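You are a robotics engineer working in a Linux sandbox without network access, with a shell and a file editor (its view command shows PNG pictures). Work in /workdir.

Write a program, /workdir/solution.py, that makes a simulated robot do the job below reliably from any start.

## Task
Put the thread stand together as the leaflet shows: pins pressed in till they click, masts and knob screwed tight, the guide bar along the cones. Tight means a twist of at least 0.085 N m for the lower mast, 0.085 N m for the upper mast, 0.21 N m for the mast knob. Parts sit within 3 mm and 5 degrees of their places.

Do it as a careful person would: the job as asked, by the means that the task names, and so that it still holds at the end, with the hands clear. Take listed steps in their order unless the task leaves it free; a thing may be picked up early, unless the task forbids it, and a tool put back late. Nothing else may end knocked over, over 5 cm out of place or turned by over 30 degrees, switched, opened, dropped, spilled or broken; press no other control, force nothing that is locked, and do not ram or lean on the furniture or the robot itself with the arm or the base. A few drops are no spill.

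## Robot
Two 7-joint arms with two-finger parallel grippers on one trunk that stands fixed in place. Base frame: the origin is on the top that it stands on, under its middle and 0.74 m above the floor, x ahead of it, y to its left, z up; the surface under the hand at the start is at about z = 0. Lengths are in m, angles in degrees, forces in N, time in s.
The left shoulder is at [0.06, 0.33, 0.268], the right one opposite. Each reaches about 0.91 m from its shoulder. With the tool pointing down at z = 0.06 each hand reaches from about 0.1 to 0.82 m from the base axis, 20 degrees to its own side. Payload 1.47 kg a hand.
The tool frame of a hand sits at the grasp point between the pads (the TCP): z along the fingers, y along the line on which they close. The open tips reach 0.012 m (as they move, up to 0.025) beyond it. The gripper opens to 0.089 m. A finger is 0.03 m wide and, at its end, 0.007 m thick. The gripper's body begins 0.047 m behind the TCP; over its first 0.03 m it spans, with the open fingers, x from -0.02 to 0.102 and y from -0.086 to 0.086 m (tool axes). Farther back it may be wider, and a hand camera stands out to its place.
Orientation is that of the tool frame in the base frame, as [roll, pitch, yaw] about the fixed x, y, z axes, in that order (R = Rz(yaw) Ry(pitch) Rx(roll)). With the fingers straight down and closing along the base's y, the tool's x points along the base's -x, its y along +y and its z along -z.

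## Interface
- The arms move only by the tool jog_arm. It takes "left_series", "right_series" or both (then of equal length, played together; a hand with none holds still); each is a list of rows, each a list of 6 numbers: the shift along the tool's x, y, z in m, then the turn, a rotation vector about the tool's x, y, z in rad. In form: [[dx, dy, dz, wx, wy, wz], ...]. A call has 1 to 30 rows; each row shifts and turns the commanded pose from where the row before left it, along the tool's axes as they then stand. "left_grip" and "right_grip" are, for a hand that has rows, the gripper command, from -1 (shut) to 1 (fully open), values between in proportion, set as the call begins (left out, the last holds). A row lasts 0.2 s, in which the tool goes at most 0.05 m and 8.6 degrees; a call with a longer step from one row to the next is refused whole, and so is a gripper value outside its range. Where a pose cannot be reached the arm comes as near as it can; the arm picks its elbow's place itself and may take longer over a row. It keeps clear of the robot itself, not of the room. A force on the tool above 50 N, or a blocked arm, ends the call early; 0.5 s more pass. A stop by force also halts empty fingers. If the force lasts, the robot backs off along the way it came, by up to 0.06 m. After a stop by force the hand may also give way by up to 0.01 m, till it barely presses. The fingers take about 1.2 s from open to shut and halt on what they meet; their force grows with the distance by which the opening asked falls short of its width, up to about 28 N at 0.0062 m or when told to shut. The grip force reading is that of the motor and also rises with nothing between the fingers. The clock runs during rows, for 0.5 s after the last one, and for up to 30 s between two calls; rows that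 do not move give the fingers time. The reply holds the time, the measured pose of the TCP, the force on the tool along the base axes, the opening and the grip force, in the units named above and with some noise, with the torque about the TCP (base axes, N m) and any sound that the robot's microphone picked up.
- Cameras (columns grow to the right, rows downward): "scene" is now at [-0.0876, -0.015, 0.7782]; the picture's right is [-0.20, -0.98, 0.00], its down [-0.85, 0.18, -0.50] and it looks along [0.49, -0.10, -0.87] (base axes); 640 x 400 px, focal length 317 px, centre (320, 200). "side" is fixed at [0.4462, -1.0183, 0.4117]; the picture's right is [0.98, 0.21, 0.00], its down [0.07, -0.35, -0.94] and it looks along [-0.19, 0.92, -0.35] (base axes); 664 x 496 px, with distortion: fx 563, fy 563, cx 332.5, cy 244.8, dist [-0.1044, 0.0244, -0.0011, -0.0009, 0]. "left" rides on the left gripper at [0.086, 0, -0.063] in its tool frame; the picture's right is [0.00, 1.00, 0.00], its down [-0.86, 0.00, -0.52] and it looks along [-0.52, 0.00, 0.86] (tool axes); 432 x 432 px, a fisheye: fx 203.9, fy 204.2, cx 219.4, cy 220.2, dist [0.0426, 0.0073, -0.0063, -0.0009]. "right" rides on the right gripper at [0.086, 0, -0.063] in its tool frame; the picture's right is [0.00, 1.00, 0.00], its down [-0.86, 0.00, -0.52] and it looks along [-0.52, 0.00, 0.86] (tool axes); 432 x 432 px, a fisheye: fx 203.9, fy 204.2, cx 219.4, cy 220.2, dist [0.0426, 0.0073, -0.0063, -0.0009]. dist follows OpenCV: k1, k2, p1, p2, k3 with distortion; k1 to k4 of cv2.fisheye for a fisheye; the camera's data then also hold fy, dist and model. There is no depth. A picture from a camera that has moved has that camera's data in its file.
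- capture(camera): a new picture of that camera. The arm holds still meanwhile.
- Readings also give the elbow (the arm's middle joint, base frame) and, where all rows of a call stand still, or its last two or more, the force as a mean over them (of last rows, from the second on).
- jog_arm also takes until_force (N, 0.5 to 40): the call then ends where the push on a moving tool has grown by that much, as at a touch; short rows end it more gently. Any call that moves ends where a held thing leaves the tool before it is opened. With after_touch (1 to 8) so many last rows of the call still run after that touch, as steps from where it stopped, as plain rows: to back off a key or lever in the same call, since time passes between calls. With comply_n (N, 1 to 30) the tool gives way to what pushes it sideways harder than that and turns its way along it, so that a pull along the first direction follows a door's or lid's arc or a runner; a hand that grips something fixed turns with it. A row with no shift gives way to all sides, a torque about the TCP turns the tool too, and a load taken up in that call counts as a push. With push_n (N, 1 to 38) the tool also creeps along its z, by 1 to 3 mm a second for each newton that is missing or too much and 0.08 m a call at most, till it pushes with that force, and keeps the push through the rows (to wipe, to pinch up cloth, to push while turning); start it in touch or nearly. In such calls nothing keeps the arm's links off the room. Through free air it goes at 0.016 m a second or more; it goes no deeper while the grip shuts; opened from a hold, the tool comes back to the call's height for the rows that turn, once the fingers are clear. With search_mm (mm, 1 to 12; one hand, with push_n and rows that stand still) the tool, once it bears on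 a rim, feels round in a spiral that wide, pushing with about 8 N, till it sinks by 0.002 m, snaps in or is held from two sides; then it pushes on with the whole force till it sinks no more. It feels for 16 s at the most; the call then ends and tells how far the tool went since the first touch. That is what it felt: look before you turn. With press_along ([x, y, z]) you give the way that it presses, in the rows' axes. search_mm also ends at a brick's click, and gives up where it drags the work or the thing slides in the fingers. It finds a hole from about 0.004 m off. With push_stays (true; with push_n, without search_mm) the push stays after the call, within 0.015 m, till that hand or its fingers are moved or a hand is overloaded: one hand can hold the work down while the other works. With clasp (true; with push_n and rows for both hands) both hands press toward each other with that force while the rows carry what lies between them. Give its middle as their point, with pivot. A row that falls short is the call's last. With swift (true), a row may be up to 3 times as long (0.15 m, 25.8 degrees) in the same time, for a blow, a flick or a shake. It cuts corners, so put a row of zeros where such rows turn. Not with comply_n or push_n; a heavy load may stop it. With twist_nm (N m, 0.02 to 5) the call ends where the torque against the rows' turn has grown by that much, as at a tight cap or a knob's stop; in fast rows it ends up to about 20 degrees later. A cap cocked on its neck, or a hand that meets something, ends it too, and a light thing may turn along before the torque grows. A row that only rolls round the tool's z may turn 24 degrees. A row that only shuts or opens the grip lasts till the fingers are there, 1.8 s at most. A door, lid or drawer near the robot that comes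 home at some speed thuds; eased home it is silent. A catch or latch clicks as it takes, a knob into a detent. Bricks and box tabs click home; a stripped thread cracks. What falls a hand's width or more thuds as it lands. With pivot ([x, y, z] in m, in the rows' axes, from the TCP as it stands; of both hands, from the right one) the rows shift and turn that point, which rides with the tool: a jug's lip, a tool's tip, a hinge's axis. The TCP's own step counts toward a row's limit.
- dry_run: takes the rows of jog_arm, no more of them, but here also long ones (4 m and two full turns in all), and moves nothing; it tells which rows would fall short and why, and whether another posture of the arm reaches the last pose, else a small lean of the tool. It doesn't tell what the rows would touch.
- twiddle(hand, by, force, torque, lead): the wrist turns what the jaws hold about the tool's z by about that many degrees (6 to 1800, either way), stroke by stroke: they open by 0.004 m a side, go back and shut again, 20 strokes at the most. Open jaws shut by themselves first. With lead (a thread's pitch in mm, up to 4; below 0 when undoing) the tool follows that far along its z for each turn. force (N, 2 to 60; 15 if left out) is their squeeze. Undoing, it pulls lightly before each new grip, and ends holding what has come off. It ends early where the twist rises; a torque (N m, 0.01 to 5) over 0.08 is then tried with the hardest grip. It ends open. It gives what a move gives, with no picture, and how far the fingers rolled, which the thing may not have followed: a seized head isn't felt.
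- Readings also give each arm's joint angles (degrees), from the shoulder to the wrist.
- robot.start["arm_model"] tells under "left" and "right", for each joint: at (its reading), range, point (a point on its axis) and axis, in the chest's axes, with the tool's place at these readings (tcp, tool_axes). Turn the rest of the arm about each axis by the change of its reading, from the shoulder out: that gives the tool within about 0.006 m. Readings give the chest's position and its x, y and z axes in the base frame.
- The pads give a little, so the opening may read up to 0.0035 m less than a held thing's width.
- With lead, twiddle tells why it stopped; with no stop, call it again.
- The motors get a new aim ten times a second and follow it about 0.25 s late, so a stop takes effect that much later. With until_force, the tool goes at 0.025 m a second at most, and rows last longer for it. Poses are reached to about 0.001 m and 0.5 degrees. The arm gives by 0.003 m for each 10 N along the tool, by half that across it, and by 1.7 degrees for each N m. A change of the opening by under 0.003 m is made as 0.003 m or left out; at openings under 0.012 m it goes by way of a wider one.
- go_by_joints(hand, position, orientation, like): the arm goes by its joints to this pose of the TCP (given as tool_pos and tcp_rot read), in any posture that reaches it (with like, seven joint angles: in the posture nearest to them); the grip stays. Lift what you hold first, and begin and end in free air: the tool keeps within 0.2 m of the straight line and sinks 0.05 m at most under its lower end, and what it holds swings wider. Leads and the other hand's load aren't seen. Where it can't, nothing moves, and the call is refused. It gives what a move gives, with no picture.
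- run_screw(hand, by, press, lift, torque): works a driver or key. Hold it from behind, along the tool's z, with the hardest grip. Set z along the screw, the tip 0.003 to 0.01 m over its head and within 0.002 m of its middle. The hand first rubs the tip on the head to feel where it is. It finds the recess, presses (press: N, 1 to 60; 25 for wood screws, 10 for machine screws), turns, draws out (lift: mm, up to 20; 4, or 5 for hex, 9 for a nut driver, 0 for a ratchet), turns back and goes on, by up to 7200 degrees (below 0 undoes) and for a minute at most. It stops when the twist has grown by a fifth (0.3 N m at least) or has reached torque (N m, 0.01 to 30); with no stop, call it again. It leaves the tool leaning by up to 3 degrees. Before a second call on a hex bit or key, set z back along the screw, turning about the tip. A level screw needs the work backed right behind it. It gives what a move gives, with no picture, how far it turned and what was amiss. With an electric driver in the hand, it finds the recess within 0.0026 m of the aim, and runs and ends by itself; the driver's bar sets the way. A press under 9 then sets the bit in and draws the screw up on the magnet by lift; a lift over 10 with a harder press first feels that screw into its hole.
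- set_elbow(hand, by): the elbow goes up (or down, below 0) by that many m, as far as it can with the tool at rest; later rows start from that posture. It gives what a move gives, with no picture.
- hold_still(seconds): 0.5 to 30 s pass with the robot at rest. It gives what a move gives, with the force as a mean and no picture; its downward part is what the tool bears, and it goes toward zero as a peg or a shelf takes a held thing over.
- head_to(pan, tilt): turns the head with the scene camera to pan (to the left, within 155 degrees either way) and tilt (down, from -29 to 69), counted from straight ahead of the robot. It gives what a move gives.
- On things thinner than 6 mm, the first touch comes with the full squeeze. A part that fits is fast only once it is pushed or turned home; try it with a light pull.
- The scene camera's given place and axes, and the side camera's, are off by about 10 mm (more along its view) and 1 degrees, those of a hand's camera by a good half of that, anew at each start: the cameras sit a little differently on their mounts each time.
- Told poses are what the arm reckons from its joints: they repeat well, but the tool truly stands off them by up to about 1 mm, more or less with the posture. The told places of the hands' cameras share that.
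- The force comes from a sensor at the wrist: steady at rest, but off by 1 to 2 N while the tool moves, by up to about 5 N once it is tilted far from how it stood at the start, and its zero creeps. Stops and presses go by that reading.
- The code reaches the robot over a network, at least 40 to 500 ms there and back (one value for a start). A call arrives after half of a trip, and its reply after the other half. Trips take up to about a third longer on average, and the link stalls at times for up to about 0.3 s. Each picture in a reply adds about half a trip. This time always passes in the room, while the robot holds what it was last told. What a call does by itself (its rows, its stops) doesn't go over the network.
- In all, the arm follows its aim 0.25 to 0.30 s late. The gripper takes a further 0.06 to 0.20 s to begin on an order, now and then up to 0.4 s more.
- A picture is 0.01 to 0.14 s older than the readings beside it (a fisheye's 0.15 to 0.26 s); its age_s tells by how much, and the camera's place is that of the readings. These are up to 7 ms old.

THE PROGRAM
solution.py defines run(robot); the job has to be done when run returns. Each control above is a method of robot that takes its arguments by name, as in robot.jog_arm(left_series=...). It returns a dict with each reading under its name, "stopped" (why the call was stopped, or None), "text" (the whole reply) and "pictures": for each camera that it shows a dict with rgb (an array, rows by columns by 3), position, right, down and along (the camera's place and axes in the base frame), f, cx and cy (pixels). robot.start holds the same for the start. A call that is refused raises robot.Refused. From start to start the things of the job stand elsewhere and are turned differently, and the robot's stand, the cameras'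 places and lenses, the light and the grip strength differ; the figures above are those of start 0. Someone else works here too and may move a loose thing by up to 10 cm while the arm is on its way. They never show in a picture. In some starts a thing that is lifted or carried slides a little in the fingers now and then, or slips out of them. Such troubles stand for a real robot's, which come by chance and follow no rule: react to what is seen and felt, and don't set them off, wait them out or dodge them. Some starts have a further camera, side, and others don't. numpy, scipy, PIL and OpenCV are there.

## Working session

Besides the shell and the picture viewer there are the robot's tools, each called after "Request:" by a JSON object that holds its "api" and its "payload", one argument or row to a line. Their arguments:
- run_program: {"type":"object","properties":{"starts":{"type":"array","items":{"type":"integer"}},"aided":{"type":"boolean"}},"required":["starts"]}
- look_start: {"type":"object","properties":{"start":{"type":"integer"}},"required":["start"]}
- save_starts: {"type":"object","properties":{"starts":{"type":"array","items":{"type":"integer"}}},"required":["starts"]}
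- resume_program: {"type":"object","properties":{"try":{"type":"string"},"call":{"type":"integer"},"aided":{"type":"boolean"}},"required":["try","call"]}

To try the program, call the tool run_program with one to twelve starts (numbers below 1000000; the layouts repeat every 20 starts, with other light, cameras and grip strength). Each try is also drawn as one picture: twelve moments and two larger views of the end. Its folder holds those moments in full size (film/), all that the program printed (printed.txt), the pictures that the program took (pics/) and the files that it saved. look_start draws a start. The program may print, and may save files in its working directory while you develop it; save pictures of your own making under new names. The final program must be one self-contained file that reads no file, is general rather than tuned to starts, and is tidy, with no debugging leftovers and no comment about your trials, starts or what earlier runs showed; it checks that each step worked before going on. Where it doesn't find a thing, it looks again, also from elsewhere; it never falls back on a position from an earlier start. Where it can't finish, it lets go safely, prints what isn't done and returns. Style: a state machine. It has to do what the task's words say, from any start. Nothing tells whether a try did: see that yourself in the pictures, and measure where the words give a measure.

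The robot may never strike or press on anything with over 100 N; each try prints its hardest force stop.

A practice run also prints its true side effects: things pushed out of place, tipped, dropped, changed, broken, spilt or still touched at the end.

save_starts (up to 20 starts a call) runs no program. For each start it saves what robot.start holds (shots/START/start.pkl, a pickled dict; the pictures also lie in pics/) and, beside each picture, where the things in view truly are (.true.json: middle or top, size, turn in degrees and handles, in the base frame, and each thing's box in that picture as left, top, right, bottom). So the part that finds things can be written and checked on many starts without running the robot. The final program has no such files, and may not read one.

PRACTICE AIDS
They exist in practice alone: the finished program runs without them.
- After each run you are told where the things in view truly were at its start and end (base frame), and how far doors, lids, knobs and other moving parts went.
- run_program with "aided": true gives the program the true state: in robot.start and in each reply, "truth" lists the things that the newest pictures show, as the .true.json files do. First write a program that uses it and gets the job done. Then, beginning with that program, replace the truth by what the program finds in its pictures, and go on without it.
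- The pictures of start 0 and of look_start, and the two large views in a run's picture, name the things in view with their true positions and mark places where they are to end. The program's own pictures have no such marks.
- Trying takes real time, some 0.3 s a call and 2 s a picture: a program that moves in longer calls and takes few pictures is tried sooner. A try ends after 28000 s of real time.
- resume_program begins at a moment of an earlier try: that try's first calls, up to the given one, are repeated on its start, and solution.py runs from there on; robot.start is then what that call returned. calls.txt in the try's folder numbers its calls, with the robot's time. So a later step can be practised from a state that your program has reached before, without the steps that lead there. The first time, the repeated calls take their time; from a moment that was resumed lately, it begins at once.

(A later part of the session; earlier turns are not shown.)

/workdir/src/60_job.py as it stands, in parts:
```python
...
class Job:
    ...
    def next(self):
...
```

Request:
{"api": "run_program", "payload": {
  "starts": [133,100,101,103,104,105,106,107]
}}

```text
start 133: the program ran to its end; ended at 1631 s after 654 calls; force stops 0; side effects: none; picture: runs/037_start133/film.png
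truly, at the start (base frame, m): thread stand base middle [0.266, -0.101, 0.017], turned -89.0 degrees; cone holder middle [0.168, 0.33, 0.018], turned -56.0 degrees; quilting thread cone middle [0.511, -0.421, 0.022], turned -100.0 degrees; cone holder middle [0.226, 0.169, 0.026], turned -89.0 degrees; quilting thread cone middle [0.491, -0.525, 0.022], turned -125.0 degrees; cone holder middle [0.215, 0.093, 0.026], turned -89.0 degrees; quilting thread cone middle [0.4, -0.275, 0.058], turned 88.0 degrees; stand pincushion middle [0.304, 0.097, 0.027], turned 84.0 degrees; guide bar middle [0.218, -0.392, 0.022], turned -89.0 degrees; cone pin middle [0.355, 0.236, 0.053], turned -89.0 degrees; cone pin middle [0.356, 0.171, 0.053], turned -89.0 degrees; cone pin middle [0.357, 0.106, 0.053], turned -89.0 degrees; lower mast middle [0.286, -0.305, 0.067], turned -89.0 degrees; upper mast middle [0.289, -0.475, 0.06], turned -89.0 degrees; mast knob middle [0.224, -0.555, 0.011], turned 165.0 degrees; cone board middle [0.306, -0.39, 0.011], turned -89.0 degrees
truly, at the end (base frame, m): thread stand base middle [0.266, -0.101, 0.017], turned -89.0 degrees; cone holder middle [0.233, -0.187, 0.041], turned -38.0 degrees; quilting thread cone middle [0.229, -0.017, 0.076], turned 121.0 degrees; cone holder middle [0.231, -0.102, 0.041], turned -121.0 degrees; quilting thread cone middle [0.232, -0.102, 0.076], turned 79.0 degrees; cone holder middle [0.23, -0.016, 0.041], turned -104.0 degrees; quilting thread cone middle [0.233, -0.188, 0.076], turned 121.0 degrees; stand pincushion middle [0.307, -0.183, 0.039], turned -163.0 degrees; guide bar middle [0.311, -0.099, 0.209], turned 92.0 degrees; cone pin middle [0.232, -0.186, 0.051], turned -149.0 degrees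; cone pin middle [0.231, -0.101, 0.051], turned -134.0 degrees; cone pin middle [0.23, -0.016, 0.051], turned -116.0 degrees; lower mast middle [0.311, -0.1, 0.079], turned -58.0 degrees; upper mast middle [0.311, -0.1, 0.172], turned -10.0 degrees; mast knob middle [0.311, -0.1, 0.224], turned -115.0 degrees; cone board middle [0.305, -0.39, 0.011], turned -89.0 degrees
The thread stand is together.

start 100: the program ran to its end; ended at 1151 s after 413 calls; force stops 0; side effects: none; picture: runs/037_start100/film.png
truly, at the start (base frame, m): thread stand base middle [0.253, -0.08, 0.017], turned -97.0 degrees; cone holder middle [0.216, 0.298, 0.026], turned 168.0 degrees; quilting thread cone middle [0.348, -0.398, 0.058], turned 82.0 degrees; cone holder middle [0.311, 0.224, 0.026], turned -171.0 degrees; quilting thread cone middle [0.428, -0.514, 0.022], turned 87.0 degrees; cone holder middle [0.389, 0.052, 0.023], turned -25.0 degrees; quilting thread cone middle [0.424, -0.206, 0.022], turned -34.0 degrees; stand pincushion middle [0.254, 0.099, 0.027], turned -133.0 degrees; guide bar middle [0.166, -0.361, 0.022], turned -97.0 degrees; cone pin middle [0.387, 0.242, 0.053], turned -97.0 degrees; cone pin middle [0.379, 0.177, 0.053], turned -97.0 degrees; cone pin middle [0.371, 0.113, 0.053], turned -97.0 degrees; lower mast middle [0.245, -0.285, 0.067], turned -97.0 degrees; upper mast middle [0.225, -0.454, 0.06], turned -97.0 degrees; mast knob middle [0.233, -0.339, 0.019], turned 171.0 degrees; thread stand leaflet middle [0.56, -0.139, 0.133], turned -94.0 degrees
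truly, at the end (base frame, m): thread stand base middle [0.253, -0.079, 0.017], turned -97.0 degrees; cone holder middle [0.208, -0.161, 0.041], turned 177.0 degrees; quilting thread cone middle [0.227, 0.008, 0.076], turned 163.0 degrees; cone holder middle [0.218, -0.075, 0.041], turned 156.0 degrees; quilting thread cone middle [0.218, -0.075, 0.076], turned 123.0 degrees; cone holder middle [0.228, 0.009, 0.041], turned -16.0 degrees; quilting thread cone middle [0.208, -0.161, 0.076], turned 22.0 degrees; stand pincushion middle [0.283, -0.165, 0.039], turned -163.0 degrees; guide bar middle [0.297, -0.084, 0.209], turned 82.0 degrees; cone pin middle [0.208, -0.16, 0.051], turned -105.0 degrees; cone pin middle [0.218, -0.075, 0.051], turned -131.0 degrees; cone pin middle [0.228, 0.009, 0.051], turned -118.0 degrees; lower mast middle [0.298, -0.085, 0.079], turned -71.0 degrees; upper mast middle [0.298, -0.085, 0.172], turned -8.0 degrees; mast knob middle [0.298, -0.085, 0.224], turned -156.0 degrees; cone board middle [0.253, -0.372, 0.011], turned -97.0 degrees
The thread stand is together.

start 101: the program ran to its end; ended at 1237 s after 445 calls; force stops 0; side effects: none; picture: runs/037_start101/film.png
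truly, at the start (base frame, m): thread stand base middle [0.237, -0.134, 0.017], turned -98.0 degrees; cone holder middle [0.274, 0.211, 0.026], turned -139.0 degrees; quilting thread cone middle [0.432, -0.487, 0.022], turned -112.0 degrees; cone holder middle [0.238, 0.138, 0.026], turned -98.0 degrees; quilting thread cone middle [0.268, -0.516, 0.058], turned -122.0 degrees; cone holder middle [0.216, 0.065, 0.026], turned -98.0 degrees; quilting thread cone middle [0.403, -0.358, 0.043], turned 131.0 degrees; stand pincushion middle [0.411, 0.009, 0.023], turned 100.0 degrees; guide bar middle [0.147, -0.415, 0.022], turned -98.0 degrees; cone pin middle [0.376, 0.185, 0.053], turned -98.0 degrees; cone pin middle [0.367, 0.121, 0.053], turned -98.0 degrees; cone pin middle [0.359, 0.057, 0.053], turned -98.0 degrees; lower mast middle [0.227, -0.34, 0.067], turned -98.0 degrees; upper mast middle [0.205, -0.508, 0.06], turned -98.0 degrees; mast knob middle [0.214, -0.424, 0.019], turned -98.0 degrees; thread stand leaflet middle [0.545, -0.175, 0.133], turned -97.0 degrees
truly, at the end (base frame, m): thread stand base middle [0.238, -0.134, 0.017], turned -97.0 degrees; cone holder middle [0.192, -0.214, 0.041], turned -137.0 degrees; quilting thread cone middle [0.214, -0.045, 0.076], turned 154.0 degrees; cone holder middle [0.203, -0.13, 0.041], turned -114.0 degrees; quilting thread cone middle [0.201, -0.131, 0.076], turned -24.0 degrees; cone holder middle [0.214, -0.045, 0.041], turned -116.0 degrees; quilting thread cone middle [0.192, -0.212, 0.076], turned -92.0 degrees; stand pincushion middle [0.266, -0.221, 0.039], turned 93.0 degrees; guide bar middle [0.283, -0.14, 0.209], turned 82.0 degrees; cone pin middle [0.192, -0.214, 0.051], turned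 166.0 degrees; cone pin middle [0.203, -0.13, 0.051], turned -104.0 degrees; cone pin middle [0.214, -0.045, 0.051], turned -120.0 degrees; lower mast middle [0.282, -0.14, 0.079], turned -59.0 degrees; upper mast middle [0.282, -0.14, 0.172], turned -16.0 degrees; mast knob middle [0.282, -0.14, 0.224], turned -54.0 degrees; cone board middle [0.233, -0.426, 0.011], turned -98.0 degrees
The thread stand is together.

start 103: the program ran to its end; ended at 1255 s after 406 calls; force stops 0; side effects: none; picture: runs/037_start103/film.png
truly, at the start (base frame, m): thread stand base middle [0.284, -0.106, 0.017], turned -96.0 degrees; cone holder middle [0.181, 0.331, 0.018], turned -97.0 degrees; quilting thread cone middle [0.451, -0.453, 0.05], turned -7.0 degrees; cone holder middle [0.275, 0.167, 0.026], turned -96.0 degrees; quilting thread cone middle [0.434, -0.592, 0.022], turned -135.0 degrees; cone holder middle [0.347, 0.18, 0.026], turned 57.0 degrees; quilting thread cone middle [0.378, -0.38, 0.058], turned -130.0 degrees; stand pincushion middle [0.315, 0.09, 0.027], turned 0.0 degrees; guide bar middle [0.203, -0.389, 0.022], turned -96.0 degrees; cone pin middle [0.41, 0.219, 0.053], turned -96.0 degrees; cone pin middle [0.404, 0.154, 0.053], turned -96.0 degrees; cone pin middle [0.398, 0.089, 0.053], turned -96.0 degrees; lower mast middle [0.281, -0.311, 0.067], turned -96.0 degrees; upper mast middle [0.265, -0.48, 0.06], turned -96.0 degrees; mast knob middle [0.262, -0.373, 0.019], turned 25.0 degrees; pin board middle [0.334, 0.161, 0.011], turned -96.0 degrees
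truly, at the end (base frame, m): thread stand base middle [0.284, -0.106, 0.017], turned -96.0 degrees; cone holder middle [0.241, -0.186, 0.041], turned -87.0 degrees; quilting thread cone middle [0.256, -0.02, 0.076], turned 63.0 degrees; cone holder middle [0.257, -0.018, 0.041], turned -117.0 degrees; quilting thread cone middle [0.248, -0.102, 0.076], turned -10.0 degrees; cone holder middle [0.249, -0.102, 0.041], turned 35.0 degrees; quilting thread cone middle [0.241, -0.188, 0.076], turned -88.0 degrees; stand pincushion middle [0.316, -0.191, 0.039], turned -35.0 degrees; guide bar middle [0.328, -0.111, 0.209], turned 84.0 degrees; cone pin middle [0.241, -0.187, 0.051], turned -142.0 degrees; cone pin middle [0.249, -0.102, 0.051], turned -132.0 degrees; cone pin middle [0.257, -0.018, 0.051], turned -117.0 degrees; lower mast middle [0.328, -0.11, 0.079], turned -58.0 degrees; upper mast middle [0.328, -0.11, 0.172], turned -25.0 degrees; mast knob middle [0.328, -0.11, 0.224], turned 88.0 degrees; cone board middle [0.291, -0.398, 0.011], turned -96.0 degrees
The thread stand is together.

start 104: the program ran to its end; ended at 1180 s after 378 calls; force stops 0; side effects: none; picture: runs/037_start104/film.png
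truly, at the start (base frame, m): thread stand base middle [0.257, -0.081, 0.017], turned -86.0 degrees; cone holder middle [0.197, 0.315, 0.022], turned 12.0 degrees; quilting thread cone middle [0.507, -0.361, 0.022], turned -100.0 degrees; cone holder middle [0.222, 0.189, 0.026], turned -80.0 degrees; quilting thread cone middle [0.368, -0.473, 0.058], turned -48.0 degrees; cone holder middle [0.224, 0.113, 0.026], turned -80.0 degrees; quilting thread cone middle [0.341, -0.37, 0.058], turned -45.0 degrees; stand pincushion middle [0.286, 0.181, 0.027], turned 91.0 degrees; guide bar middle [0.223, -0.374, 0.022], turned -86.0 degrees; cone pin middle [0.338, 0.276, 0.053], turned -80.0 degrees; cone pin middle [0.35, 0.212, 0.053], turned -80.0 degrees; cone pin middle [0.362, 0.148, 0.053], turned -80.0 degrees; lower mast middle [0.287, -0.284, 0.067], turned -86.0 degrees; upper mast middle [0.298, -0.454, 0.06], turned -86.0 degrees; mast knob middle [0.301, -0.514, 0.014], turned -148.0 degrees; thread stand leaflet middle [0.538, -0.03, 0.133], turned -87.0 degrees
truly, at the end (base frame, m): thread stand base middle [0.257, -0.081, 0.017], turned -86.0 degrees; cone holder middle [0.228, -0.168, 0.041], turned 10.0 degrees; quilting thread cone middle [0.218, 0.002, 0.076], turned 153.0 degrees; cone holder middle [0.222, -0.084, 0.041], turned -106.0 degrees; quilting thread cone middle [0.223, -0.084, 0.076], turned 29.0 degrees; cone holder middle [0.217, 0.001, 0.041], turned -77.0 degrees; quilting thread cone middle [0.228, -0.169, 0.076], turned 10.0 degrees; stand pincushion middle [0.302, -0.16, 0.039], turned 63.0 degrees; guide bar middle [0.301, -0.077, 0.209], turned 94.0 degrees; cone pin middle [0.228, -0.168, 0.051], turned -132.0 degrees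; cone pin middle [0.222, -0.083, 0.051], turned -120.0 degrees; cone pin middle [0.217, 0.002, 0.051], turned -103.0 degrees; lower mast middle [0.302, -0.078, 0.079], turned -55.0 degrees; upper mast middle [0.302, -0.078, 0.172], turned -9.0 degrees; mast knob middle [0.302, -0.078, 0.224], turned -6.0 degrees; cone board middle [0.311, -0.368, 0.011], turned -86.0 degrees
The thread stand is together.

start 105: the program ran to its end; ended at 1076 s after 401 calls; force stops 1, the hardest at 50 N; side effects: none; picture: runs/037_start105/film.png
truly, at the start (base frame, m): thread stand base middle [0.293, -0.127, 0.017], turned -87.0 degrees; cone holder middle [0.094, 0.215, 0.018], turned -134.0 degrees; quilting thread cone middle [0.404, -0.418, 0.058], turned -114.0 degrees; cone holder middle [0.242, 0.14, 0.026], turned -87.0 degrees; quilting thread cone middle [0.541, -0.577, 0.022], turned 46.0 degrees; cone holder middle [0.397, 0.03, 0.024], turned -84.0 degrees; quilting thread cone middle [0.506, -0.404, 0.05], turned -123.0 degrees; stand pincushion middle [0.29, 0.212, 0.027], turned -175.0 degrees; guide bar middle [0.257, -0.42, 0.022], turned -87.0 degrees; cone pin middle [0.368, 0.213, 0.053], turned -87.0 degrees; cone pin middle [0.371, 0.148, 0.053], turned -87.0 degrees; cone pin middle [0.375, 0.083, 0.053], turned -87.0 degrees; lower mast middle [0.322, -0.331, 0.067], turned -87.0 degrees; upper mast middle [0.332, -0.501, 0.06], turned -87.0 degrees; mast knob middle [0.302, -0.428, 0.019], turned -169.0 degrees; pin board middle [0.302, 0.144, 0.011], turned -87.0 degrees
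truly, at the end (base frame, m): thread stand base middle [0.293, -0.127, 0.017], turned -87.0 degrees; cone holder middle [0.262, -0.215, 0.041], turned -81.0 degrees; quilting thread cone middle [0.252, -0.046, 0.076], turned -37.0 degrees; cone holder middle [0.257, -0.129, 0.041], turned -118.0 degrees; quilting thread cone middle [0.257, -0.129, 0.076], turned -118.0 degrees; cone holder middle [0.252, -0.045, 0.041], turned -102.0 degrees; quilting thread cone middle [0.263, -0.214, 0.076], turned -85.0 degrees; stand pincushion middle [0.338, -0.207, 0.039], turned 144.0 degrees; guide bar middle [0.337, -0.125, 0.209], turned 93.0 degrees; cone pin middle [0.263, -0.214, 0.051], turned -142.0 degrees; cone pin middle [0.258, -0.129, 0.051], turned -125.0 degrees; cone pin middle [0.252, -0.045, 0.051], turned -113.0 degrees; lower mast middle [0.337, -0.125, 0.079], turned -55.0 degrees; upper mast middle [0.337, -0.125, 0.172], turned -24.0 degrees; mast knob middle [0.337, -0.125, 0.224], turned -122.0 degrees; cone board middle [0.344, -0.415, 0.011], turned -87.0 degrees
The thread stand is together.

start 106: the program ran to its end; ended at 1080 s after 393 calls; force stops 1, the hardest at 50 N; side effects: none; picture: runs/037_start106/film.png
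truly, at the start (base frame, m): thread stand base middle [0.26, -0.154, 0.017], turned -92.0 degrees; cone holder middle [0.109, 0.195, 0.018], turned 55.0 degrees; quilting thread cone middle [0.387, -0.427, 0.058], turned -6.0 degrees; cone holder middle [0.417, 0.087, 0.023], turned 9.0 degrees; quilting thread cone middle [0.434, -0.637, 0.022], turned 36.0 degrees; cone holder middle [0.219, 0.042, 0.026], turned -92.0 degrees; quilting thread cone middle [0.4, -0.348, 0.058], turned 115.0 degrees; stand pincushion middle [0.308, 0.034, 0.027], turned -133.0 degrees; guide bar middle [0.199, -0.443, 0.022], turned -92.0 degrees; cone pin middle [0.365, 0.178, 0.053], turned -92.0 degrees; cone pin middle [0.363, 0.113, 0.053], turned -92.0 degrees; cone pin middle [0.361, 0.048, 0.053], turned -92.0 degrees; lower mast middle [0.272, -0.36, 0.067], turned -92.0 degrees; upper mast middle [0.267, -0.529, 0.06], turned -92.0 degrees; mast knob middle [0.241, -0.609, 0.011], turned 11.0 degrees; thread stand leaflet middle [0.572, -0.144, 0.133], turned -90.0 degrees
truly, at the end (base frame, m): thread stand base middle [0.26, -0.154, 0.017], turned -92.0 degrees; cone holder middle [0.223, -0.239, 0.041], turned 133.0 degrees; quilting thread cone middle [0.229, -0.069, 0.076], turned 65.0 degrees; cone holder middle [0.226, -0.154, 0.041], turned 3.0 degrees; quilting thread cone middle [0.225, -0.154, 0.076], turned 173.0 degrees; cone holder middle [0.228, -0.069, 0.041], turned -91.0 degrees; quilting thread cone middle [0.223, -0.239, 0.076], turned 148.0 degrees; stand pincushion middle [0.298, -0.237, 0.039], turned -133.0 degrees; guide bar middle [0.305, -0.156, 0.209], turned 89.0 degrees; cone pin middle [0.223, -0.238, 0.051], turned -63.0 degrees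; cone pin middle [0.225, -0.153, 0.051], turned -124.0 degrees; cone pin middle [0.228, -0.068, 0.051], turned -123.0 degrees; lower mast middle [0.305, -0.155, 0.079], turned -49.0 degrees; upper mast middle [0.305, -0.155, 0.172], turned -16.0 degrees; mast knob middle [0.305, -0.155, 0.224], turned 79.0 degrees; cone board middle [0.287, -0.445, 0.011], turned -92.0 degrees
The thread stand is together.

start 107: the program ran to its end; ended at 1116 s after 384 calls; force stops 0; side effects: none; picture: runs/037_start107/film.png
truly, at the start (base frame, m): thread stand base middle [0.271, -0.134, 0.017], turned -91.0 degrees; cone holder middle [0.123, 0.245, 0.018], turned -77.0 degrees; quilting thread cone middle [0.463, -0.429, 0.05], turned 124.0 degrees; cone holder middle [0.323, 0.212, 0.026], turned -176.0 degrees; quilting thread cone middle [0.396, -0.521, 0.058], turned 148.0 degrees; cone holder middle [0.246, 0.045, 0.026], turned 1.0 degrees; quilting thread cone middle [0.452, -0.246, 0.022], turned 176.0 degrees; stand pincushion middle [0.312, 0.039, 0.027], turned -82.0 degrees; guide bar middle [0.213, -0.423, 0.022], turned -91.0 degrees; cone pin middle [0.372, 0.199, 0.053], turned -91.0 degrees; cone pin middle [0.371, 0.134, 0.053], turned -91.0 degrees; cone pin middle [0.37, 0.069, 0.053], turned -91.0 degrees; lower mast middle [0.284, -0.339, 0.067], turned -91.0 degrees; upper mast middle [0.281, -0.509, 0.06], turned -91.0 degrees; mast knob middle [0.258, -0.453, 0.019], turned -77.0 degrees; cone board middle [0.301, -0.425, 0.011], turned -91.0 degrees
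truly, at the end (base frame, m): thread stand base middle [0.271, -0.134, 0.017], turned -91.0 degrees; cone holder middle [0.234, -0.218, 0.041], turned -7.0 degrees; quilting thread cone middle [0.238, -0.049, 0.076], turned -166.0 degrees; cone holder middle [0.235, -0.133, 0.041], turned 135.0 degrees; quilting thread cone middle [0.235, -0.134, 0.076], turned -135.0 degrees; cone holder middle [0.237, -0.048, 0.041], turned 9.0 degrees; quilting thread cone middle [0.235, -0.219, 0.076], turned 128.0 degrees; stand pincushion middle [0.309, -0.216, 0.039], turned -118.0 degrees; guide bar middle [0.316, -0.134, 0.209], turned 88.0 degrees; cone pin middle [0.234, -0.218, 0.051], turned -134.0 degrees; cone pin middle [0.236, -0.133, 0.051], turned -91.0 degrees; cone pin middle [0.237, -0.048, 0.051], turned -122.0 degrees; lower mast middle [0.316, -0.135, 0.079], turned -42.0 degrees; upper mast middle [0.316, -0.135, 0.172], turned -21.0 degrees; mast knob middle [0.316, -0.135, 0.224], turned -28.0 degrees; cone board middle [0.3, -0.425, 0.011], turned -91.0 degrees
The thread stand is together.
```

```bash
cd /workdir && cp solution.py bak/solution_037.py && cp -r src bak/src_037; cmp solution.py runs/037_start105/solution.py && echo same; for s in 105 106 133; do echo == $s; grep -v -E " (jog_arm|dry_run|capture|twiddle)$" runs/037_start$s/calls.txt | head -8; done; cat dev/ends.py; ls runs/037_start105 runs/037_start105/film; cat runs/037_start105/pics/010_left.json 2>/dev/null | head -c 900
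```

```text
same
== 105
190 368.7 s go_by_joints
243 566.5 s go_by_joints
== 106
38 61.0 s go_by_joints
148 279.5 s go_by_joints
== 133
7 19.2 s go_by_joints
314 568.5 s go_by_joints
326 596.9 s go_by_joints
445 855.2 s go_by_joints
import pickle,glob,sys,numpy as np
for f in sorted(sum((glob.glob(f'/workdir/runs/{r}_start*/rec.pkl') for r in sys.argv[1:]),[])):
    R=pickle.load(open(f,'rb')); T=R['pics'][-1]['truth']; T={(t['name'],tuple(t['centre'])):t for p in R['pics'][-3:] for t in p['truth']}.values()
    b=[t for t in T if t['name']=='thread stand base']
    if not b: continue
    b=b[0]; a=np.radians(b['yaw']+180); M=np.array([[np.cos(a),np.sin(a)],[-np.sin(a),np.cos(a)]]); out=[]
    for nm in ('cone pin','cone holder','quilting thread cone','stand pincushion'):
        L=sorted(((M@(np.array(t['centre'][:2])-b['centre'][:2])*1000,t['tilt']) for t in T if t['name']==nm),key=lambda e:-e[0][0])
        P=[(-82,-40)] if 'cush' in nm else [(85,35),(0,35),(-85,35)]
        out.append(' '.join('%.1f/%d'%(np.linalg.norm(p-q),t) for (p,t),q in zip(L,P)))
    print(f[14:25],' | '.join(out))
runs/037_start105:
calls.txt
film
film.png
pics
printed.txt
solution.py

runs/037_start105/film:
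00_0s.png
01_18s.png
02_63s.png
03_119s.png
04_152s.png
05_197s.png
06_277s.png
07_345s.png
08_491s.png
09_610s.png
10_934s.png
11_1076s.png
```

View /workdir/runs/037_start133/film.png

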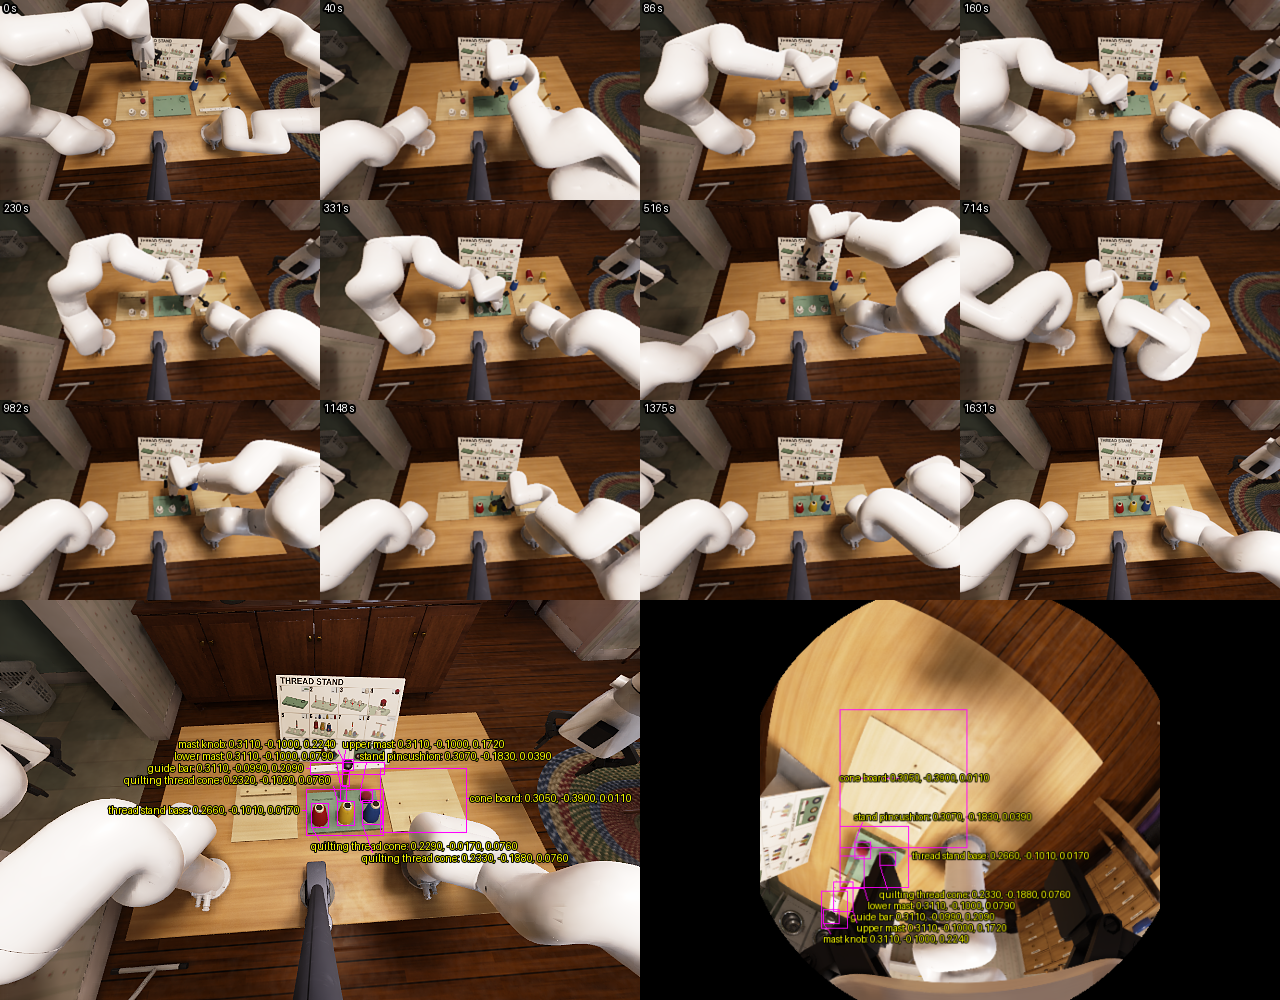

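```bash
cd /workdir && cat > dev/pat.py <<'E'
import sys
L=[l.split() for l in open(f'/workdir/runs/{sys.argv[1]}/calls.txt')]
a,b=float(sys.argv[2]),float(sys.argv[3])
out='';prev=0
for l in L:
    t=float(l[1]); k=l[3]
    if a<=t<=b:
        if k=='dry_run': out+=f' |{l[0]}@{t:.0f}' if not out.endswith('d') and '@' not in out[-6:] else 'd'
        elif k=='jog_arm': out+=f' {t-prev:.1f}'
        elif k=='capture': out+=' C'
        else: out+=f' {k[:2].upper()}{t-prev:.0f}'
    prev=t
print(out)
E
python dev/pat.py 037_start105 70 380; echo; python dev/pat.py 037_start106 70 330; echo; python dev/pat.py 037_start133 440 1000
```

```text
 2.8 C |52@73 4.1 C |55@77 4.1 C |58@81 2.6 C |61@84 4.6 C |64@119 4.6 C 1.1 4.2 1.4 2.0 3.4 C 3.3 2.8 1.4 1.4 1.3 1.4 1.4 1.4 1.6 1.3 1.2 1.6 |85@156 2.5 C 1.1 4.4 1.4 2.0 3.9 C 3.4 11.1 1.4 1.4 1.4 1.4 1.3 1.4 1.4 1.4 1.6 1.5 |106@201 4.2 C 1.0 4.4 1.4 2.0 4.8 C 3.4 10.0 1.4 1.4 1.3 1.4 1.4 1.4 1.4 1.5 1.6 |126@245 2.9 C 1.1 2.4 1.4 2.0 2.9 C 3.6 4.0 1.2 1.4 C |140@269 4.3 C 1.1 2.4 1.4 2.0 3.4 C 3.8 4.0 1.2 1.4 C |154@294 5.8 |156@301dd 4.2 C 1.0 2.8 1.4 2.0 4.4 C 3.4 4.0 1.4 1.4 C |172@327 6.4 |174@336 5.6 C 1.1 2.5 1.4 2.0 4.6 C 3.5 1.3 1.1 1.4 C |188@361 6.0 GO2 |191@369 3.9 C 1.3 4.2 1.5

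 3.4 C |46@73 3.2 C |49@77 3.5 C |52@81 2.8 C |55@84 4.2 C |58@88 4.2 C |61@93 2.6 C |64@96 4.8 C |67@131 4.5 C 1.2 4.5 1.4 2.0 3.4 C 3.4 2.8 1.4 1.4 1.4 1.4 1.4 1.4 1.6 1.6 |86@166 2.6 C 1.1 4.4 1.4 2.1 4.0 C 3.1 17.3 1.4 1.4 1.4 1.4 1.4 1.4 1.4 1.7 1.6 |106@216dddddddddddddddddd 5.3 C 1.1 4.5 1.4 2.0 4.6 C 3.5 13.0 1.4 1.4 1.4 1.4 1.4 1.5 1.4 1.7 1.4 1.2 1.7 |146@271 6.4 GO2 |149@281 6.5 C 1.2 2.4 1.9 2.0 2.7 C 3.8 3.9 1.3 1.4 C |163@308 5.4 |165@315 6.2 C 1.2 2.4 1.9 2.0

 2.2 C |258@441 4.3 C |261@446 4.4 C |264@458 2.3 C |267@460 4.4 C |270@465 4.4 C |273@477 3.8 C |276@481 4.3 C |279@486 4.4 C |282@498 3.1 C |285@501 4.3 C |288@506 4.4 C |291@516 3.0 C |294@520 4.3 C |297@525 4.4 C |300@536 4.3 C |303@541d 4.4 C |307@546d 4.3 C |311@556 6.7 1.6 GO4 |315@569 6.7 C |318@576 4.4 C |321@581 4.4 C |324@591 3.7 GO2 |327@597 4.0 C |330@602 4.3 C |333@607 4.4 C |336@617 2.9 C |339@620 4.4 C |342@626 4.3 C |345@636 4.4 |347@640 4.9 C |350@646 4.4 C |353@651 4.4 C |356@661 4.4 C |359@666 4.4 C |362@671 4.4 C |365@683 5.2 C |368@689 4.4 C |371@694 4.3 C |374@704 2.8 |376@708 6.8 C 1.4 2.8 1.5 2.2 2.0 2.0 1.5 |386@728 3.6 C |389@732 4.4 C |392@737 4.4 C |395@748 2.2 C |398@750 4.4 C |401@755 4.4 C |404@764 5.6 |406@770 6.2 C 1.2 2.2 1.8 2.2 1.6 1.0 1.6 |416@789 3.4 C |419@793 4.3 C |422@798 4.3 C |425@806 6.8 |427@814 6.0 C 1.2 2.6 1.5 2.1 5.8 C 3.6 1.6 2.8 1.4 1.3 1.6 C |443@846 6.8 GO2 |446@856 3.9 C 1.5 4.3 1.6 2.2 3.8 C 4.1 1.1 TW51 1.0 TW51 1.6 1.5 1.4 1.8 C |465@989 4.3 C |468@994 4.3 C |471@999
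```

```bash
cd /workdir && python dev/pat.py 037_start133 120 445; ls runs/037_start133/pics | grep png | tr '\n' ' ' | cut -c1-200; python - <<'E'
import json,glob
f=sorted(glob.glob('/workdir/runs/037_start133/pics/*.json'))
print(len(f)); print(open(f[60]).read()[:600])
L=[l.split() for l in open('/workdir/runs/037_start133/calls.txt')]
print(sum(l[3]=='capture' for l in L))
E
```

```text
 |67@140 4.2 C 1.4 4.6 1.6 2.1 3.6 C 2.4 6.6 1.5 1.6 1.5 1.6 1.6 1.5 1.6 1.5 1.8 1.8 |88@183 2.8 C 1.3 4.5 1.6 2.3 4.1 C 3.7 4.0 1.4 1.8 |101@212 3.5 C 1.3 4.5 1.7 2.1 4.8 C 3.6 10.4 1.6 1.5 1.6 1.5 1.6 1.8 1.7 |119@256 3.4 C 1.5 2.5 1.7 2.1 2.8 C 4.0 2.6 1.8 1.5 |132@281 2.7 C |135@284 4.4 C |138@289 4.3 C |141@300 5.3 |143@306 5.2 C 1.3 2.6 1.7 2.2 3.6 C 3.6 4.2 1.3 1.6 C |157@335dddddddddddddddddddddddddddddddddddddddddddddddddddddddddd 6.8 3.1 C 1.4 3.1 1.6 2.1 1.0 1.0 2.5 |226@375 6.8 5.2 C 3.8 4.2 1.4 1.6 C |235@398 3.2 C |238@402 4.4 C |241@407 4.4 C |244@412 5.8 |246@418 3.7 C |249@422 4.4 C |252@427 4.3 C |255@438 2.2 C |258@441
000_left.png 000_right.png 000_scene.png 000_side.png 010_scene.png 015_right.png 019_right.png 022_right.png 026_right.png 029_right.png 033_right.png 036_right.png 040_right.png 044_right.png 051_le
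138
{"position": [0.3992, -0.4332, 0.3234], "right": [-0.9745, 0.2244, 0.0014], "down": [0.1926, 0.8332, 0.5183], "along": [0.1152, 0.5054, -0.8552], "f": 203.9, "cx": 219.4, "cy": 220.2, "fy": 204.2, "dist": [0.0426, 0.0073, -0.0063, -0.0009], "model": "fisheye", "age_s": 0.243}
134
```

```bash
cd /workdir && cat > dev/mont.py <<'E'
import sys,glob,cv2,numpy as np
run=sys.argv[1]; want=[int(a) for a in sys.argv[2:]]
f=sorted(glob.glob(f'/workdir/runs/{run}/pics/*.png'),key=lambda p:int(p.split('/')[-1].split('_')[0]))
f=[p for p in f if not p.split('/')[-1].startswith('000_')]
L=[l.split() for l in open(f'/workdir/runs/{run}/calls.txt')]
C=[(int(l[0]),l[1]) for l in L if l[3]=='capture']
ims=[]
for w in want:
    i=next(i for i,c in enumerate(C) if c[0]>=w)
    im=cv2.resize(cv2.imread(f[i]),(432,432)); cv2.putText(im,f'{C[i][0]} {C[i][1]}s {f[i].split("/")[-1]}',(4,14),0,.5,(0,255,255),1); ims.append(im)
while len(ims)%3: ims.append(ims[0]*0)
cv2.imwrite('/tmp/m.png',np.vstack([np.hstack(ims[i:i+3]) for i in range(0,len(ims),3)]))
E
python dev/mont.py 037_start133 229 234 235 246 376 406 416 427 442
```

```text
(no output)
```

View /tmp/m.png

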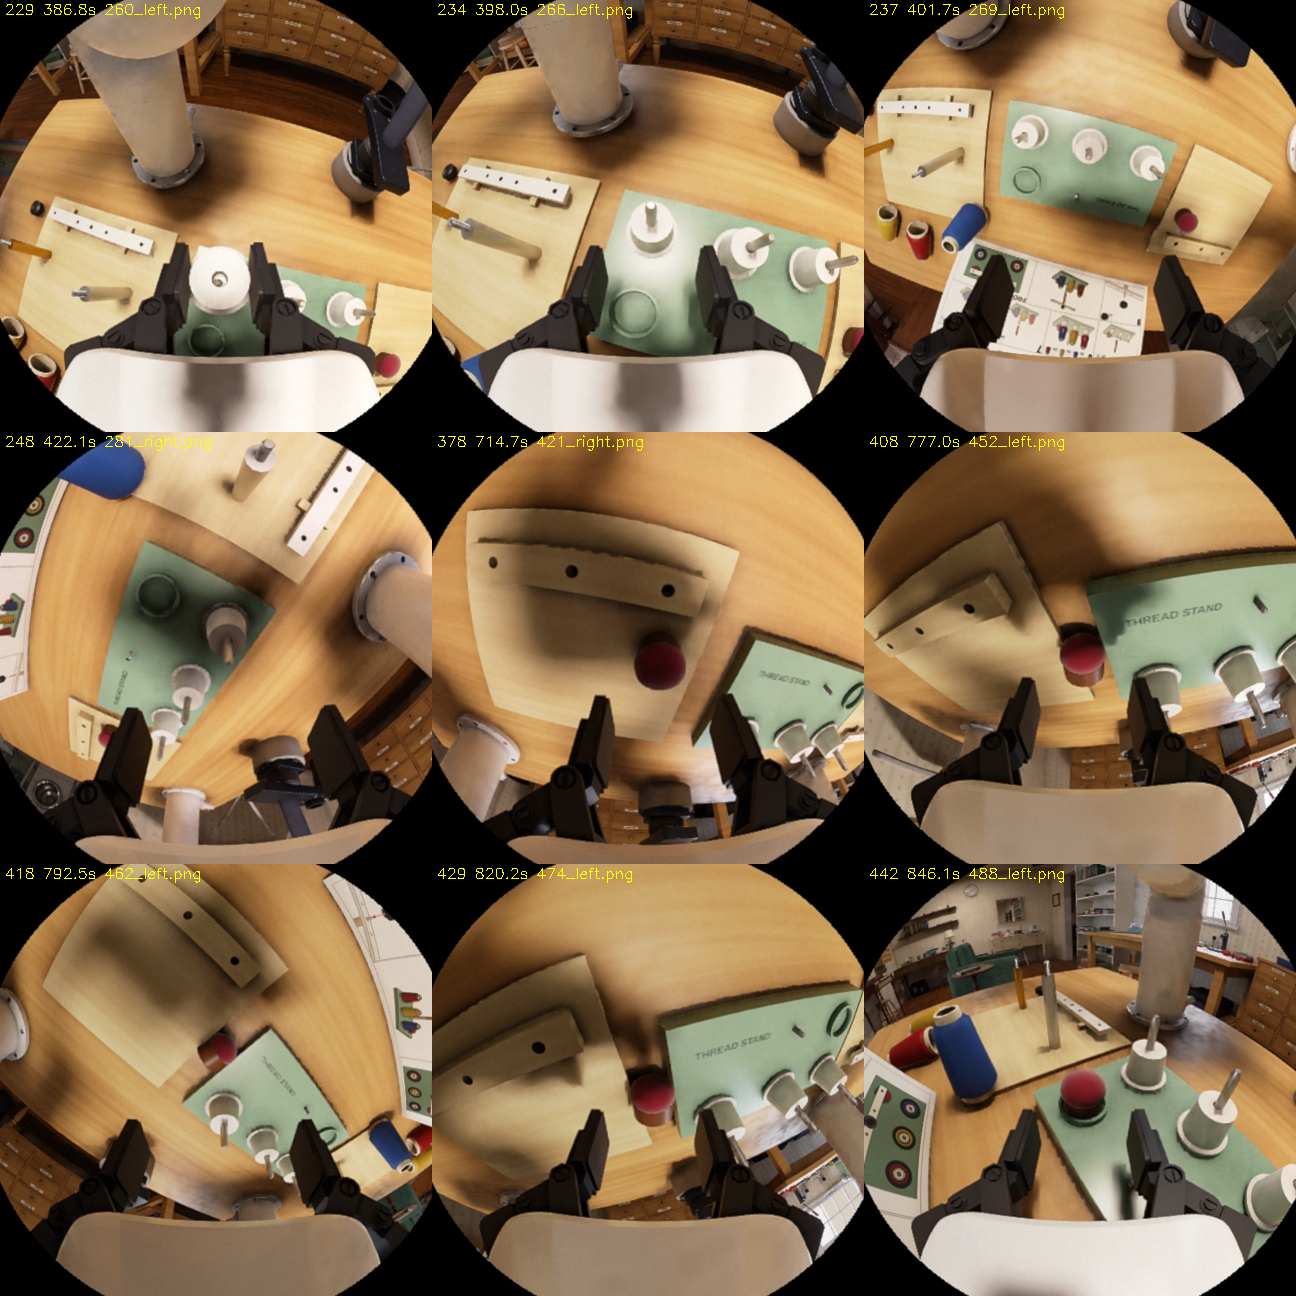

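```bash
cd /workdir; sed -n '/def views_of/,$p' src/50_cell.py; cat dev/load.py
```

```text
    def views_of(self, point, height, arm=None):
        """Views of a spot from three sides, by the arm that is best placed."""
        arms = sorted(self.arms, key=lambda arm: abs(gap(point, arm.foot) - 0.33) - 0.08 * (arm in self.out))
        views = []
        for arm in [arm] if arm else arms:
            if len(views) < 2:
                views += self.look_round(arm, [(flat(point) + Z * height, roll) for roll in (-100, 0, 100)])
        return views

    def overview(self):
        """Finds the base and the leaflet, roughly, with the head camera."""
        for head in (None, (0, 62), (-25, 55), (25, 55), (0, 45)):
            if head:
                self.robot.head_to(pan=head[0], tilt=head[1])
            view = View(self.robot.capture(camera="scene")["pictures"]["scene"])
            base = spot_base(view)
            if base is not None:
                view.correct(np.eye(4), colour_cast([view], base))
                sheet = spot_flat(LEAFLET, [view], apply(base, -0.28 * Y), 0.3, turns(base, 30, 30))
                if sheet:
                    self.base, self.leaflet = base, Thing(EASEL, sheet.pose)
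                    return
        raise Setback("the base and the leaflet are not in sight")

    def calibrate(self, arm):
        """Calibrates an arm's camera on the base; returns the base's pose and the views."""
        centre, views = flat(self.base[:3, 3]), []
        for rolls in ((-105, -35, 35, 105), (70, 0, -70)):
            views += self.look_round(arm, [(centre - 0.03 * heading(bearing(centre - arm.foot) + roll) + Z * z, roll)
                                           for roll, z in zip(rolls, itertools.cycle((0.22, 0.165)))])
            if len(views) > 2:
                base, mount, share = calibrate(views, self.base)
                if share > 0.65:
                    arm.mount, arm.tint = mount, colour_cast(views, base)
                    for view in views:
                        view.correct(arm.mount, arm.tint)
                    return base, views
        raise Setback(f"the {arm.name} camera does not make out the base")

    def place_leaflet(self, views):
        sheet = refine(Thing(LEAFLET, self.leaflet.pose), views, [0.02, 0.02, 0, 0, 0, 3], reaches=(16, 12, 8, 5, 2, 2))
        if sheet.score > 0.4:
            self.leaflet = Thing(EASEL, sheet.pose)

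    def base_stands(self, views):
        """Whether the views show the base where it is thought to be, or too little of it to tell."""
        slab, views = Thing(SLAB, self.base), [view.without(self.fitted) for view in views]
        if sum(agreement(slab, view)[1] for view in views) < 0.25:
            return True
        return verdict(slab, views) > max(0.6, refine(slab, views, [0.003, 0.003, 0, 0, 0, 1]).score - 0.1)

    def move_base(self, pose):
        for thing in self.fitted:
            thing.pose = pose @ inverse(self.base) @ thing.pose
        self.base = pose

    def find_base(self, arm):
        """Finds the base anew, with what is on it, if it has moved."""
        views = self.views_of(self.base[:3, 3], 0.24, arm)
        if self.base_stands(views):
            return
        slab = spot_flat(SLAB, views, self.base[:3, 3], 0.3, turns(self.base, 45))
        if slab is None:
            raise Setback("the base is not in sight")
        self.move_base(slab.pose)
        views = [view.without(self.fitted) for view in views]
        self.move_base(refine(slab, views, [0.002, 0.002, 0, 0, 0, 1], reaches=(3, 2, 2)).pose)

    def could_be(self, thing):
        """Whether there is room for a thing where it seems to be."""
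        sideways, ahead, _ = apply(inverse(self.leaflet.pose), flat(thing.centre))
        if abs(sideways) < 0.21 and -0.14 < ahead < 0:
            return False
        if sum(other.kind is thing.kind and gap(other.centre, thing.centre) < 0.015 for other in self.missed) > 1:
            return False
        core = thing.centre + (apply(thing.pose, thing.kind.corners[::5]) - thing.centre) * 0.4
        others = self.robot_parts + self.fitted + self.loose
        return all(np.mean(other.distance(core) < 0.002) < 0.3 for other in others
                   if gap(other.centre, thing.centre) < other.kind.size + thing.kind.size)

    def spot(self, kind, views, centre, reach, tilts, guess=None):
        """Likely things of a kind round a spot that are not known yet, the best first."""
        rough = [guess] if guess else []
        for tilt in tilts:
            level = kind.perch if kind.perch and not tilt else 0.004
            rough += search(kind, views, centre, reach, level, [tilt], self.could_be)
        if reach < 0.3:
            rough += search(kind, views, centre, reach, 0.004 if kind is BAR else BASE_TOP, tilts, self.could_be)
        found = [settle(thing, views, self.supports, (4, 2, 2) if kind.thin else (8, 4, 2, 2)) for thing in rough]
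        found += [settle(lengthwise(thing, views), views, self.supports)
                  for thing in distinct(found, 0.01)[:5] if kind is BAR or kind.thin and thing.lying]
        found = list(filter(self.could_be, found))
        for thing in found:
            if kind.thin and thing.lying:  # edges and shadows can look like a fallen rod, but were there before
                before = sorted(self.first_views, key=lambda view: gap(view.eye, thing.centre))[:4]
                thing.score -= max(0.0, verdict(thing, before, strict=True) - 0.25)
        return [thing for thing in distinct(found, 0.025) if thing.score > LIKELY]

    def survey(self):
        """Calibrates both cameras and notes what lies on either side of the base."""
        for arm in self.arms[::-1]:
            self.park(arm)
        self.overview()
        views, bases = [], []
        for arm, spots in zip(self.arms, (((-0.24, -0.03), (-0.38, -0.1)), ((0.24, -0.05), (0.34, 0.05)))):
            base, more = self.calibrate(arm)
            if not bases:
                self.leaflet.pose = shifted(self.leaflet.pose, base[:3, 3] - self.base[:3, 3])
            self.base, bases, views = base, bases + [base], views + more
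            self.place_leaflet(views)
            near, far = (apply(self.base, (*spot, 0.2)) for spot in spots)
            views += self.look_round(arm, [(near, roll) for roll in (-100, 0, 100)])
            views += self.look_round(arm, [(far + 0.04 * Z, roll) for roll in (-60, 60)])
        self.base, self.first_views = bases[0] @ twisted(step_between(*bases) / 2), views
        self.place_leaflet(views)
        for side, board, kinds in ((1, PIN_BOARD, (HOLDER, CUSHION, PIN)),
                                   (-1, CONE_BOARD, (*CONES, BAR, UPPER_MAST, KNOB, LOWER_MAST))):
            centre = apply(self.base, (0.3 * side, -0.03, 0))
            nearest = sorted(views, key=lambda view: gap(view.eye, centre))[:7]
            self.boards += filter(None, [spot_flat(board, nearest, centre, 0.25, turns(self.base, 10))])
            for kind in kinds:
                found = self.spot(kind, nearest, centre, 0.3, kind.tilts[:1 if kind.thin else None])
                self.loose += found[:3 if kind in (PIN, HOLDER) else 1]
                for view in nearest:
                    view.maps.clear()
        self.racks = ([Thing(RACK, frame(pin.pose[:3, 3], self.base[:3, :3])) for pin in self.loose if pin.kind is PIN]
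                      + [Thing(RESTS, bar.pose) for bar in self.loose if bar.kind is BAR])

    def on_seat(self, step, views):
        """The step's part as the views show it on its seat."""
        guesses = [Thing(step.kind, step.seat(self.base, height) @ frame(rotation=turn(Z, yaw)))
                   for height in {step.home, step.rests} for yaw in ([0] if step.kind.round else range(0, 180, 3))]
        best = max(guesses, key=lambda thing: verdict(thing, views))
        return refine(best, views, [0.001, 0.001, 0.0025, 1, 1, 3 * (not step.kind.round)], reaches=(4, 2, 2))

    def study(self, step, point, height, earlier=None):
        """Looks at a spot from three sides; returns the likely new parts for the step there, the best first."""
        views = self.views_of(point, height)
        if earlier and len(views) < 2:
            views += earlier.views
        found = self.spot(step.kind, views, point, height * 0.95, step.kind.tilts, earlier) if views else []
        for thing in found:
            if earlier and gap(thing.centre, earlier.centre) < 0.004:  # two sightings bear each other out
                thing.score = max(thing.score, (thing.score + earlier.score) / 2)
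        if views and gap(point, apply(self.base, step.place)) < 0.6 * height:
            seated = self.on_seat(step, views)
            seated.score = verdict(seated, views, strict=True)
            if seated.score > max([SURE - 0.05] + [thing.score - 0.1 for thing in found]):
                return [seated]
        return sorted(found, key=lambda thing: -thing.score)

    def hunt(self, step, point, known):
        """Looks for a step's part round a point first, then all over the table; returns it, or None."""
        spots = [apply(self.base, (x, y, 0)) for x in (-0.5, -0.25, 0.0, 0.25, 0.5) for y in (-0.15, 0.1)]
        looks = [(point, CLOSE, replace(known, views=()))] if known else []
        looks += [(spot, HIGH, None) for spot in sorted([point] + spots, key=lambda spot: gap(spot, point))]
        tried, best = [], None
        for spot, height, earlier in looks:
            for thing in self.study(step, spot, height, earlier)[:2]:
                if any(gap(thing.centre, centre) < 0.03 for centre in tried):
                    continue
                tried.append(thing.centre)
                settled = step.holds(thing, self.base) or height == CLOSE and gap(thing.centre, spot) < 0.08
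                found = [thing] if settled else self.study(step, thing.centre, CLOSE, thing)[:1]
                best = max(filter(None, [best, *found]), key=lambda thing: thing.score, default=None)
                if best and best.score > SURE:
                    return best
        return best
import glob,pickle,sys,json,time
sys.path.insert(0,'/workdir/dev')
from mont import mont
for _f in sorted(glob.glob('/workdir/src/*.py')): exec(compile(open(_f).read(),_f,'exec'))
np.set_printoptions(precision=2,suppress=True,linewidth=200)
def truths(n):
    T={}
    for f in glob.glob(f'/workdir/shots/{n%20}/pics/*.true.json'):
        d=json.load(open(f)); d=d if isinstance(d,list) else d.get('things',d.get('truth',[]))
        for t in d: T[(t['name'],tuple(t['centre']))]=t
    return list(T.values())
def dots(im,px,col,scale):
    for q in px:
        if np.all(np.abs(q)<5000): cv2.circle(im,tuple(((q+.5)*scale-.5).round().astype(int).tolist()),1,col,-1)
def big(v,scale): return cv2.resize(np.clip(v.raw,0,255).astype(np.uint8),None,fx=scale,fy=scale,interpolation=cv2.INTER_CUBIC)
def draw(im,v,th,scale,col=(255,0,0)):
    p,t,c=outline(th,v); dots(im,v.project(apply(th.pose,p)),col,scale)
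    for h in facing_spots(th,v): dots(im,v.project(apply(th.pose,h[1])),(0,255,255),scale)
def crop(v,th,n=240,col=(255,0,0),grow=1.35):
    c=th.centre; look=unit(c-v.eye); side=unit(np.cross(look,Z)); up=np.cross(side,look); half=th.kind.size*grow
    g=np.linspace(-half,half,n); G=c+g[None,:,None]*side-g[:,None,None]*up; px=v.project(G)
    im=np.clip(sample(v.raw,px)*(0.6+0.4*sample(v.clear,px))[...,None],0,255).astype(np.uint8)
    def put(P,col):
        d=apply(th.pose,P)-v.eye; d=d/(d@look)[:,None]*np.linalg.norm(c-v.eye)
        dots(im,np.c_[d@side+half,half-d@up]/(2*half)*(n-1),col,1)
    put(outline(th,v)[0],col)
    for h in facing_spots(th,v): put(h[1],(0,255,255))
    return im
NAMES={'cone pin':[PIN],'cone holder':[HOLDER],'stand pincushion':[CUSHION],'lower mast':[LOWER_MAST],'upper mast':[UPPER_MAST],'quilting thread cone':list(CONES),'guide bar':[BAR],'mast knob':[KNOB]}
def survey_views(st,C):
    P=pickle.load(open(f'/workdir/runs/012_start{st}/pics.pkl','rb')); V=[]
    for p in P[:16]:
        v=View(p,*C[st,p['cam']][1:]); v.clear[340:]=0; v.clear[250:,:150]=0; v.clear[250:,285:]=0; V.append(v)
    return V,P
_R={}
def rec(run):
    if run not in _R:
        _R.clear(); R=_R[run]=pickle.load(open(f'/workdir/runs/{run}/rec.pkl','rb'))
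        for p,im in zip(R['pics'],[im for f in sorted(glob.glob(f'/workdir/runs/{run}/rgb*.pkl')) for im in pickle.load(open(f,'rb'))]): p['rgb']=im
    return _R[run]
def view(R,i):
    p=R['pics'][i]; b,m,t=R['cal'][p['cam']]; v=View(p,m,t)
    for box in fingers(p['opening']) + [HOUSING[0], Box((-22, 22), (-70, 70), (-80, -50))]:
        v.blank(apply(p['tool'], box.skin(0.02)))
    return v
def true_thing(p,kind,near=None):
    nm=[k for k,v in NAMES.items() if kind in v][0]; c=[t for t in p['truth'] if t['name']==nm]
    if not c: return None
    t=min(c,key=lambda t:np.linalg.norm(np.array(t['centre'])-near)) if near is not None else c[0]
    return Thing(kind,frame(np.array(t['centre'])-kind.middle))
```

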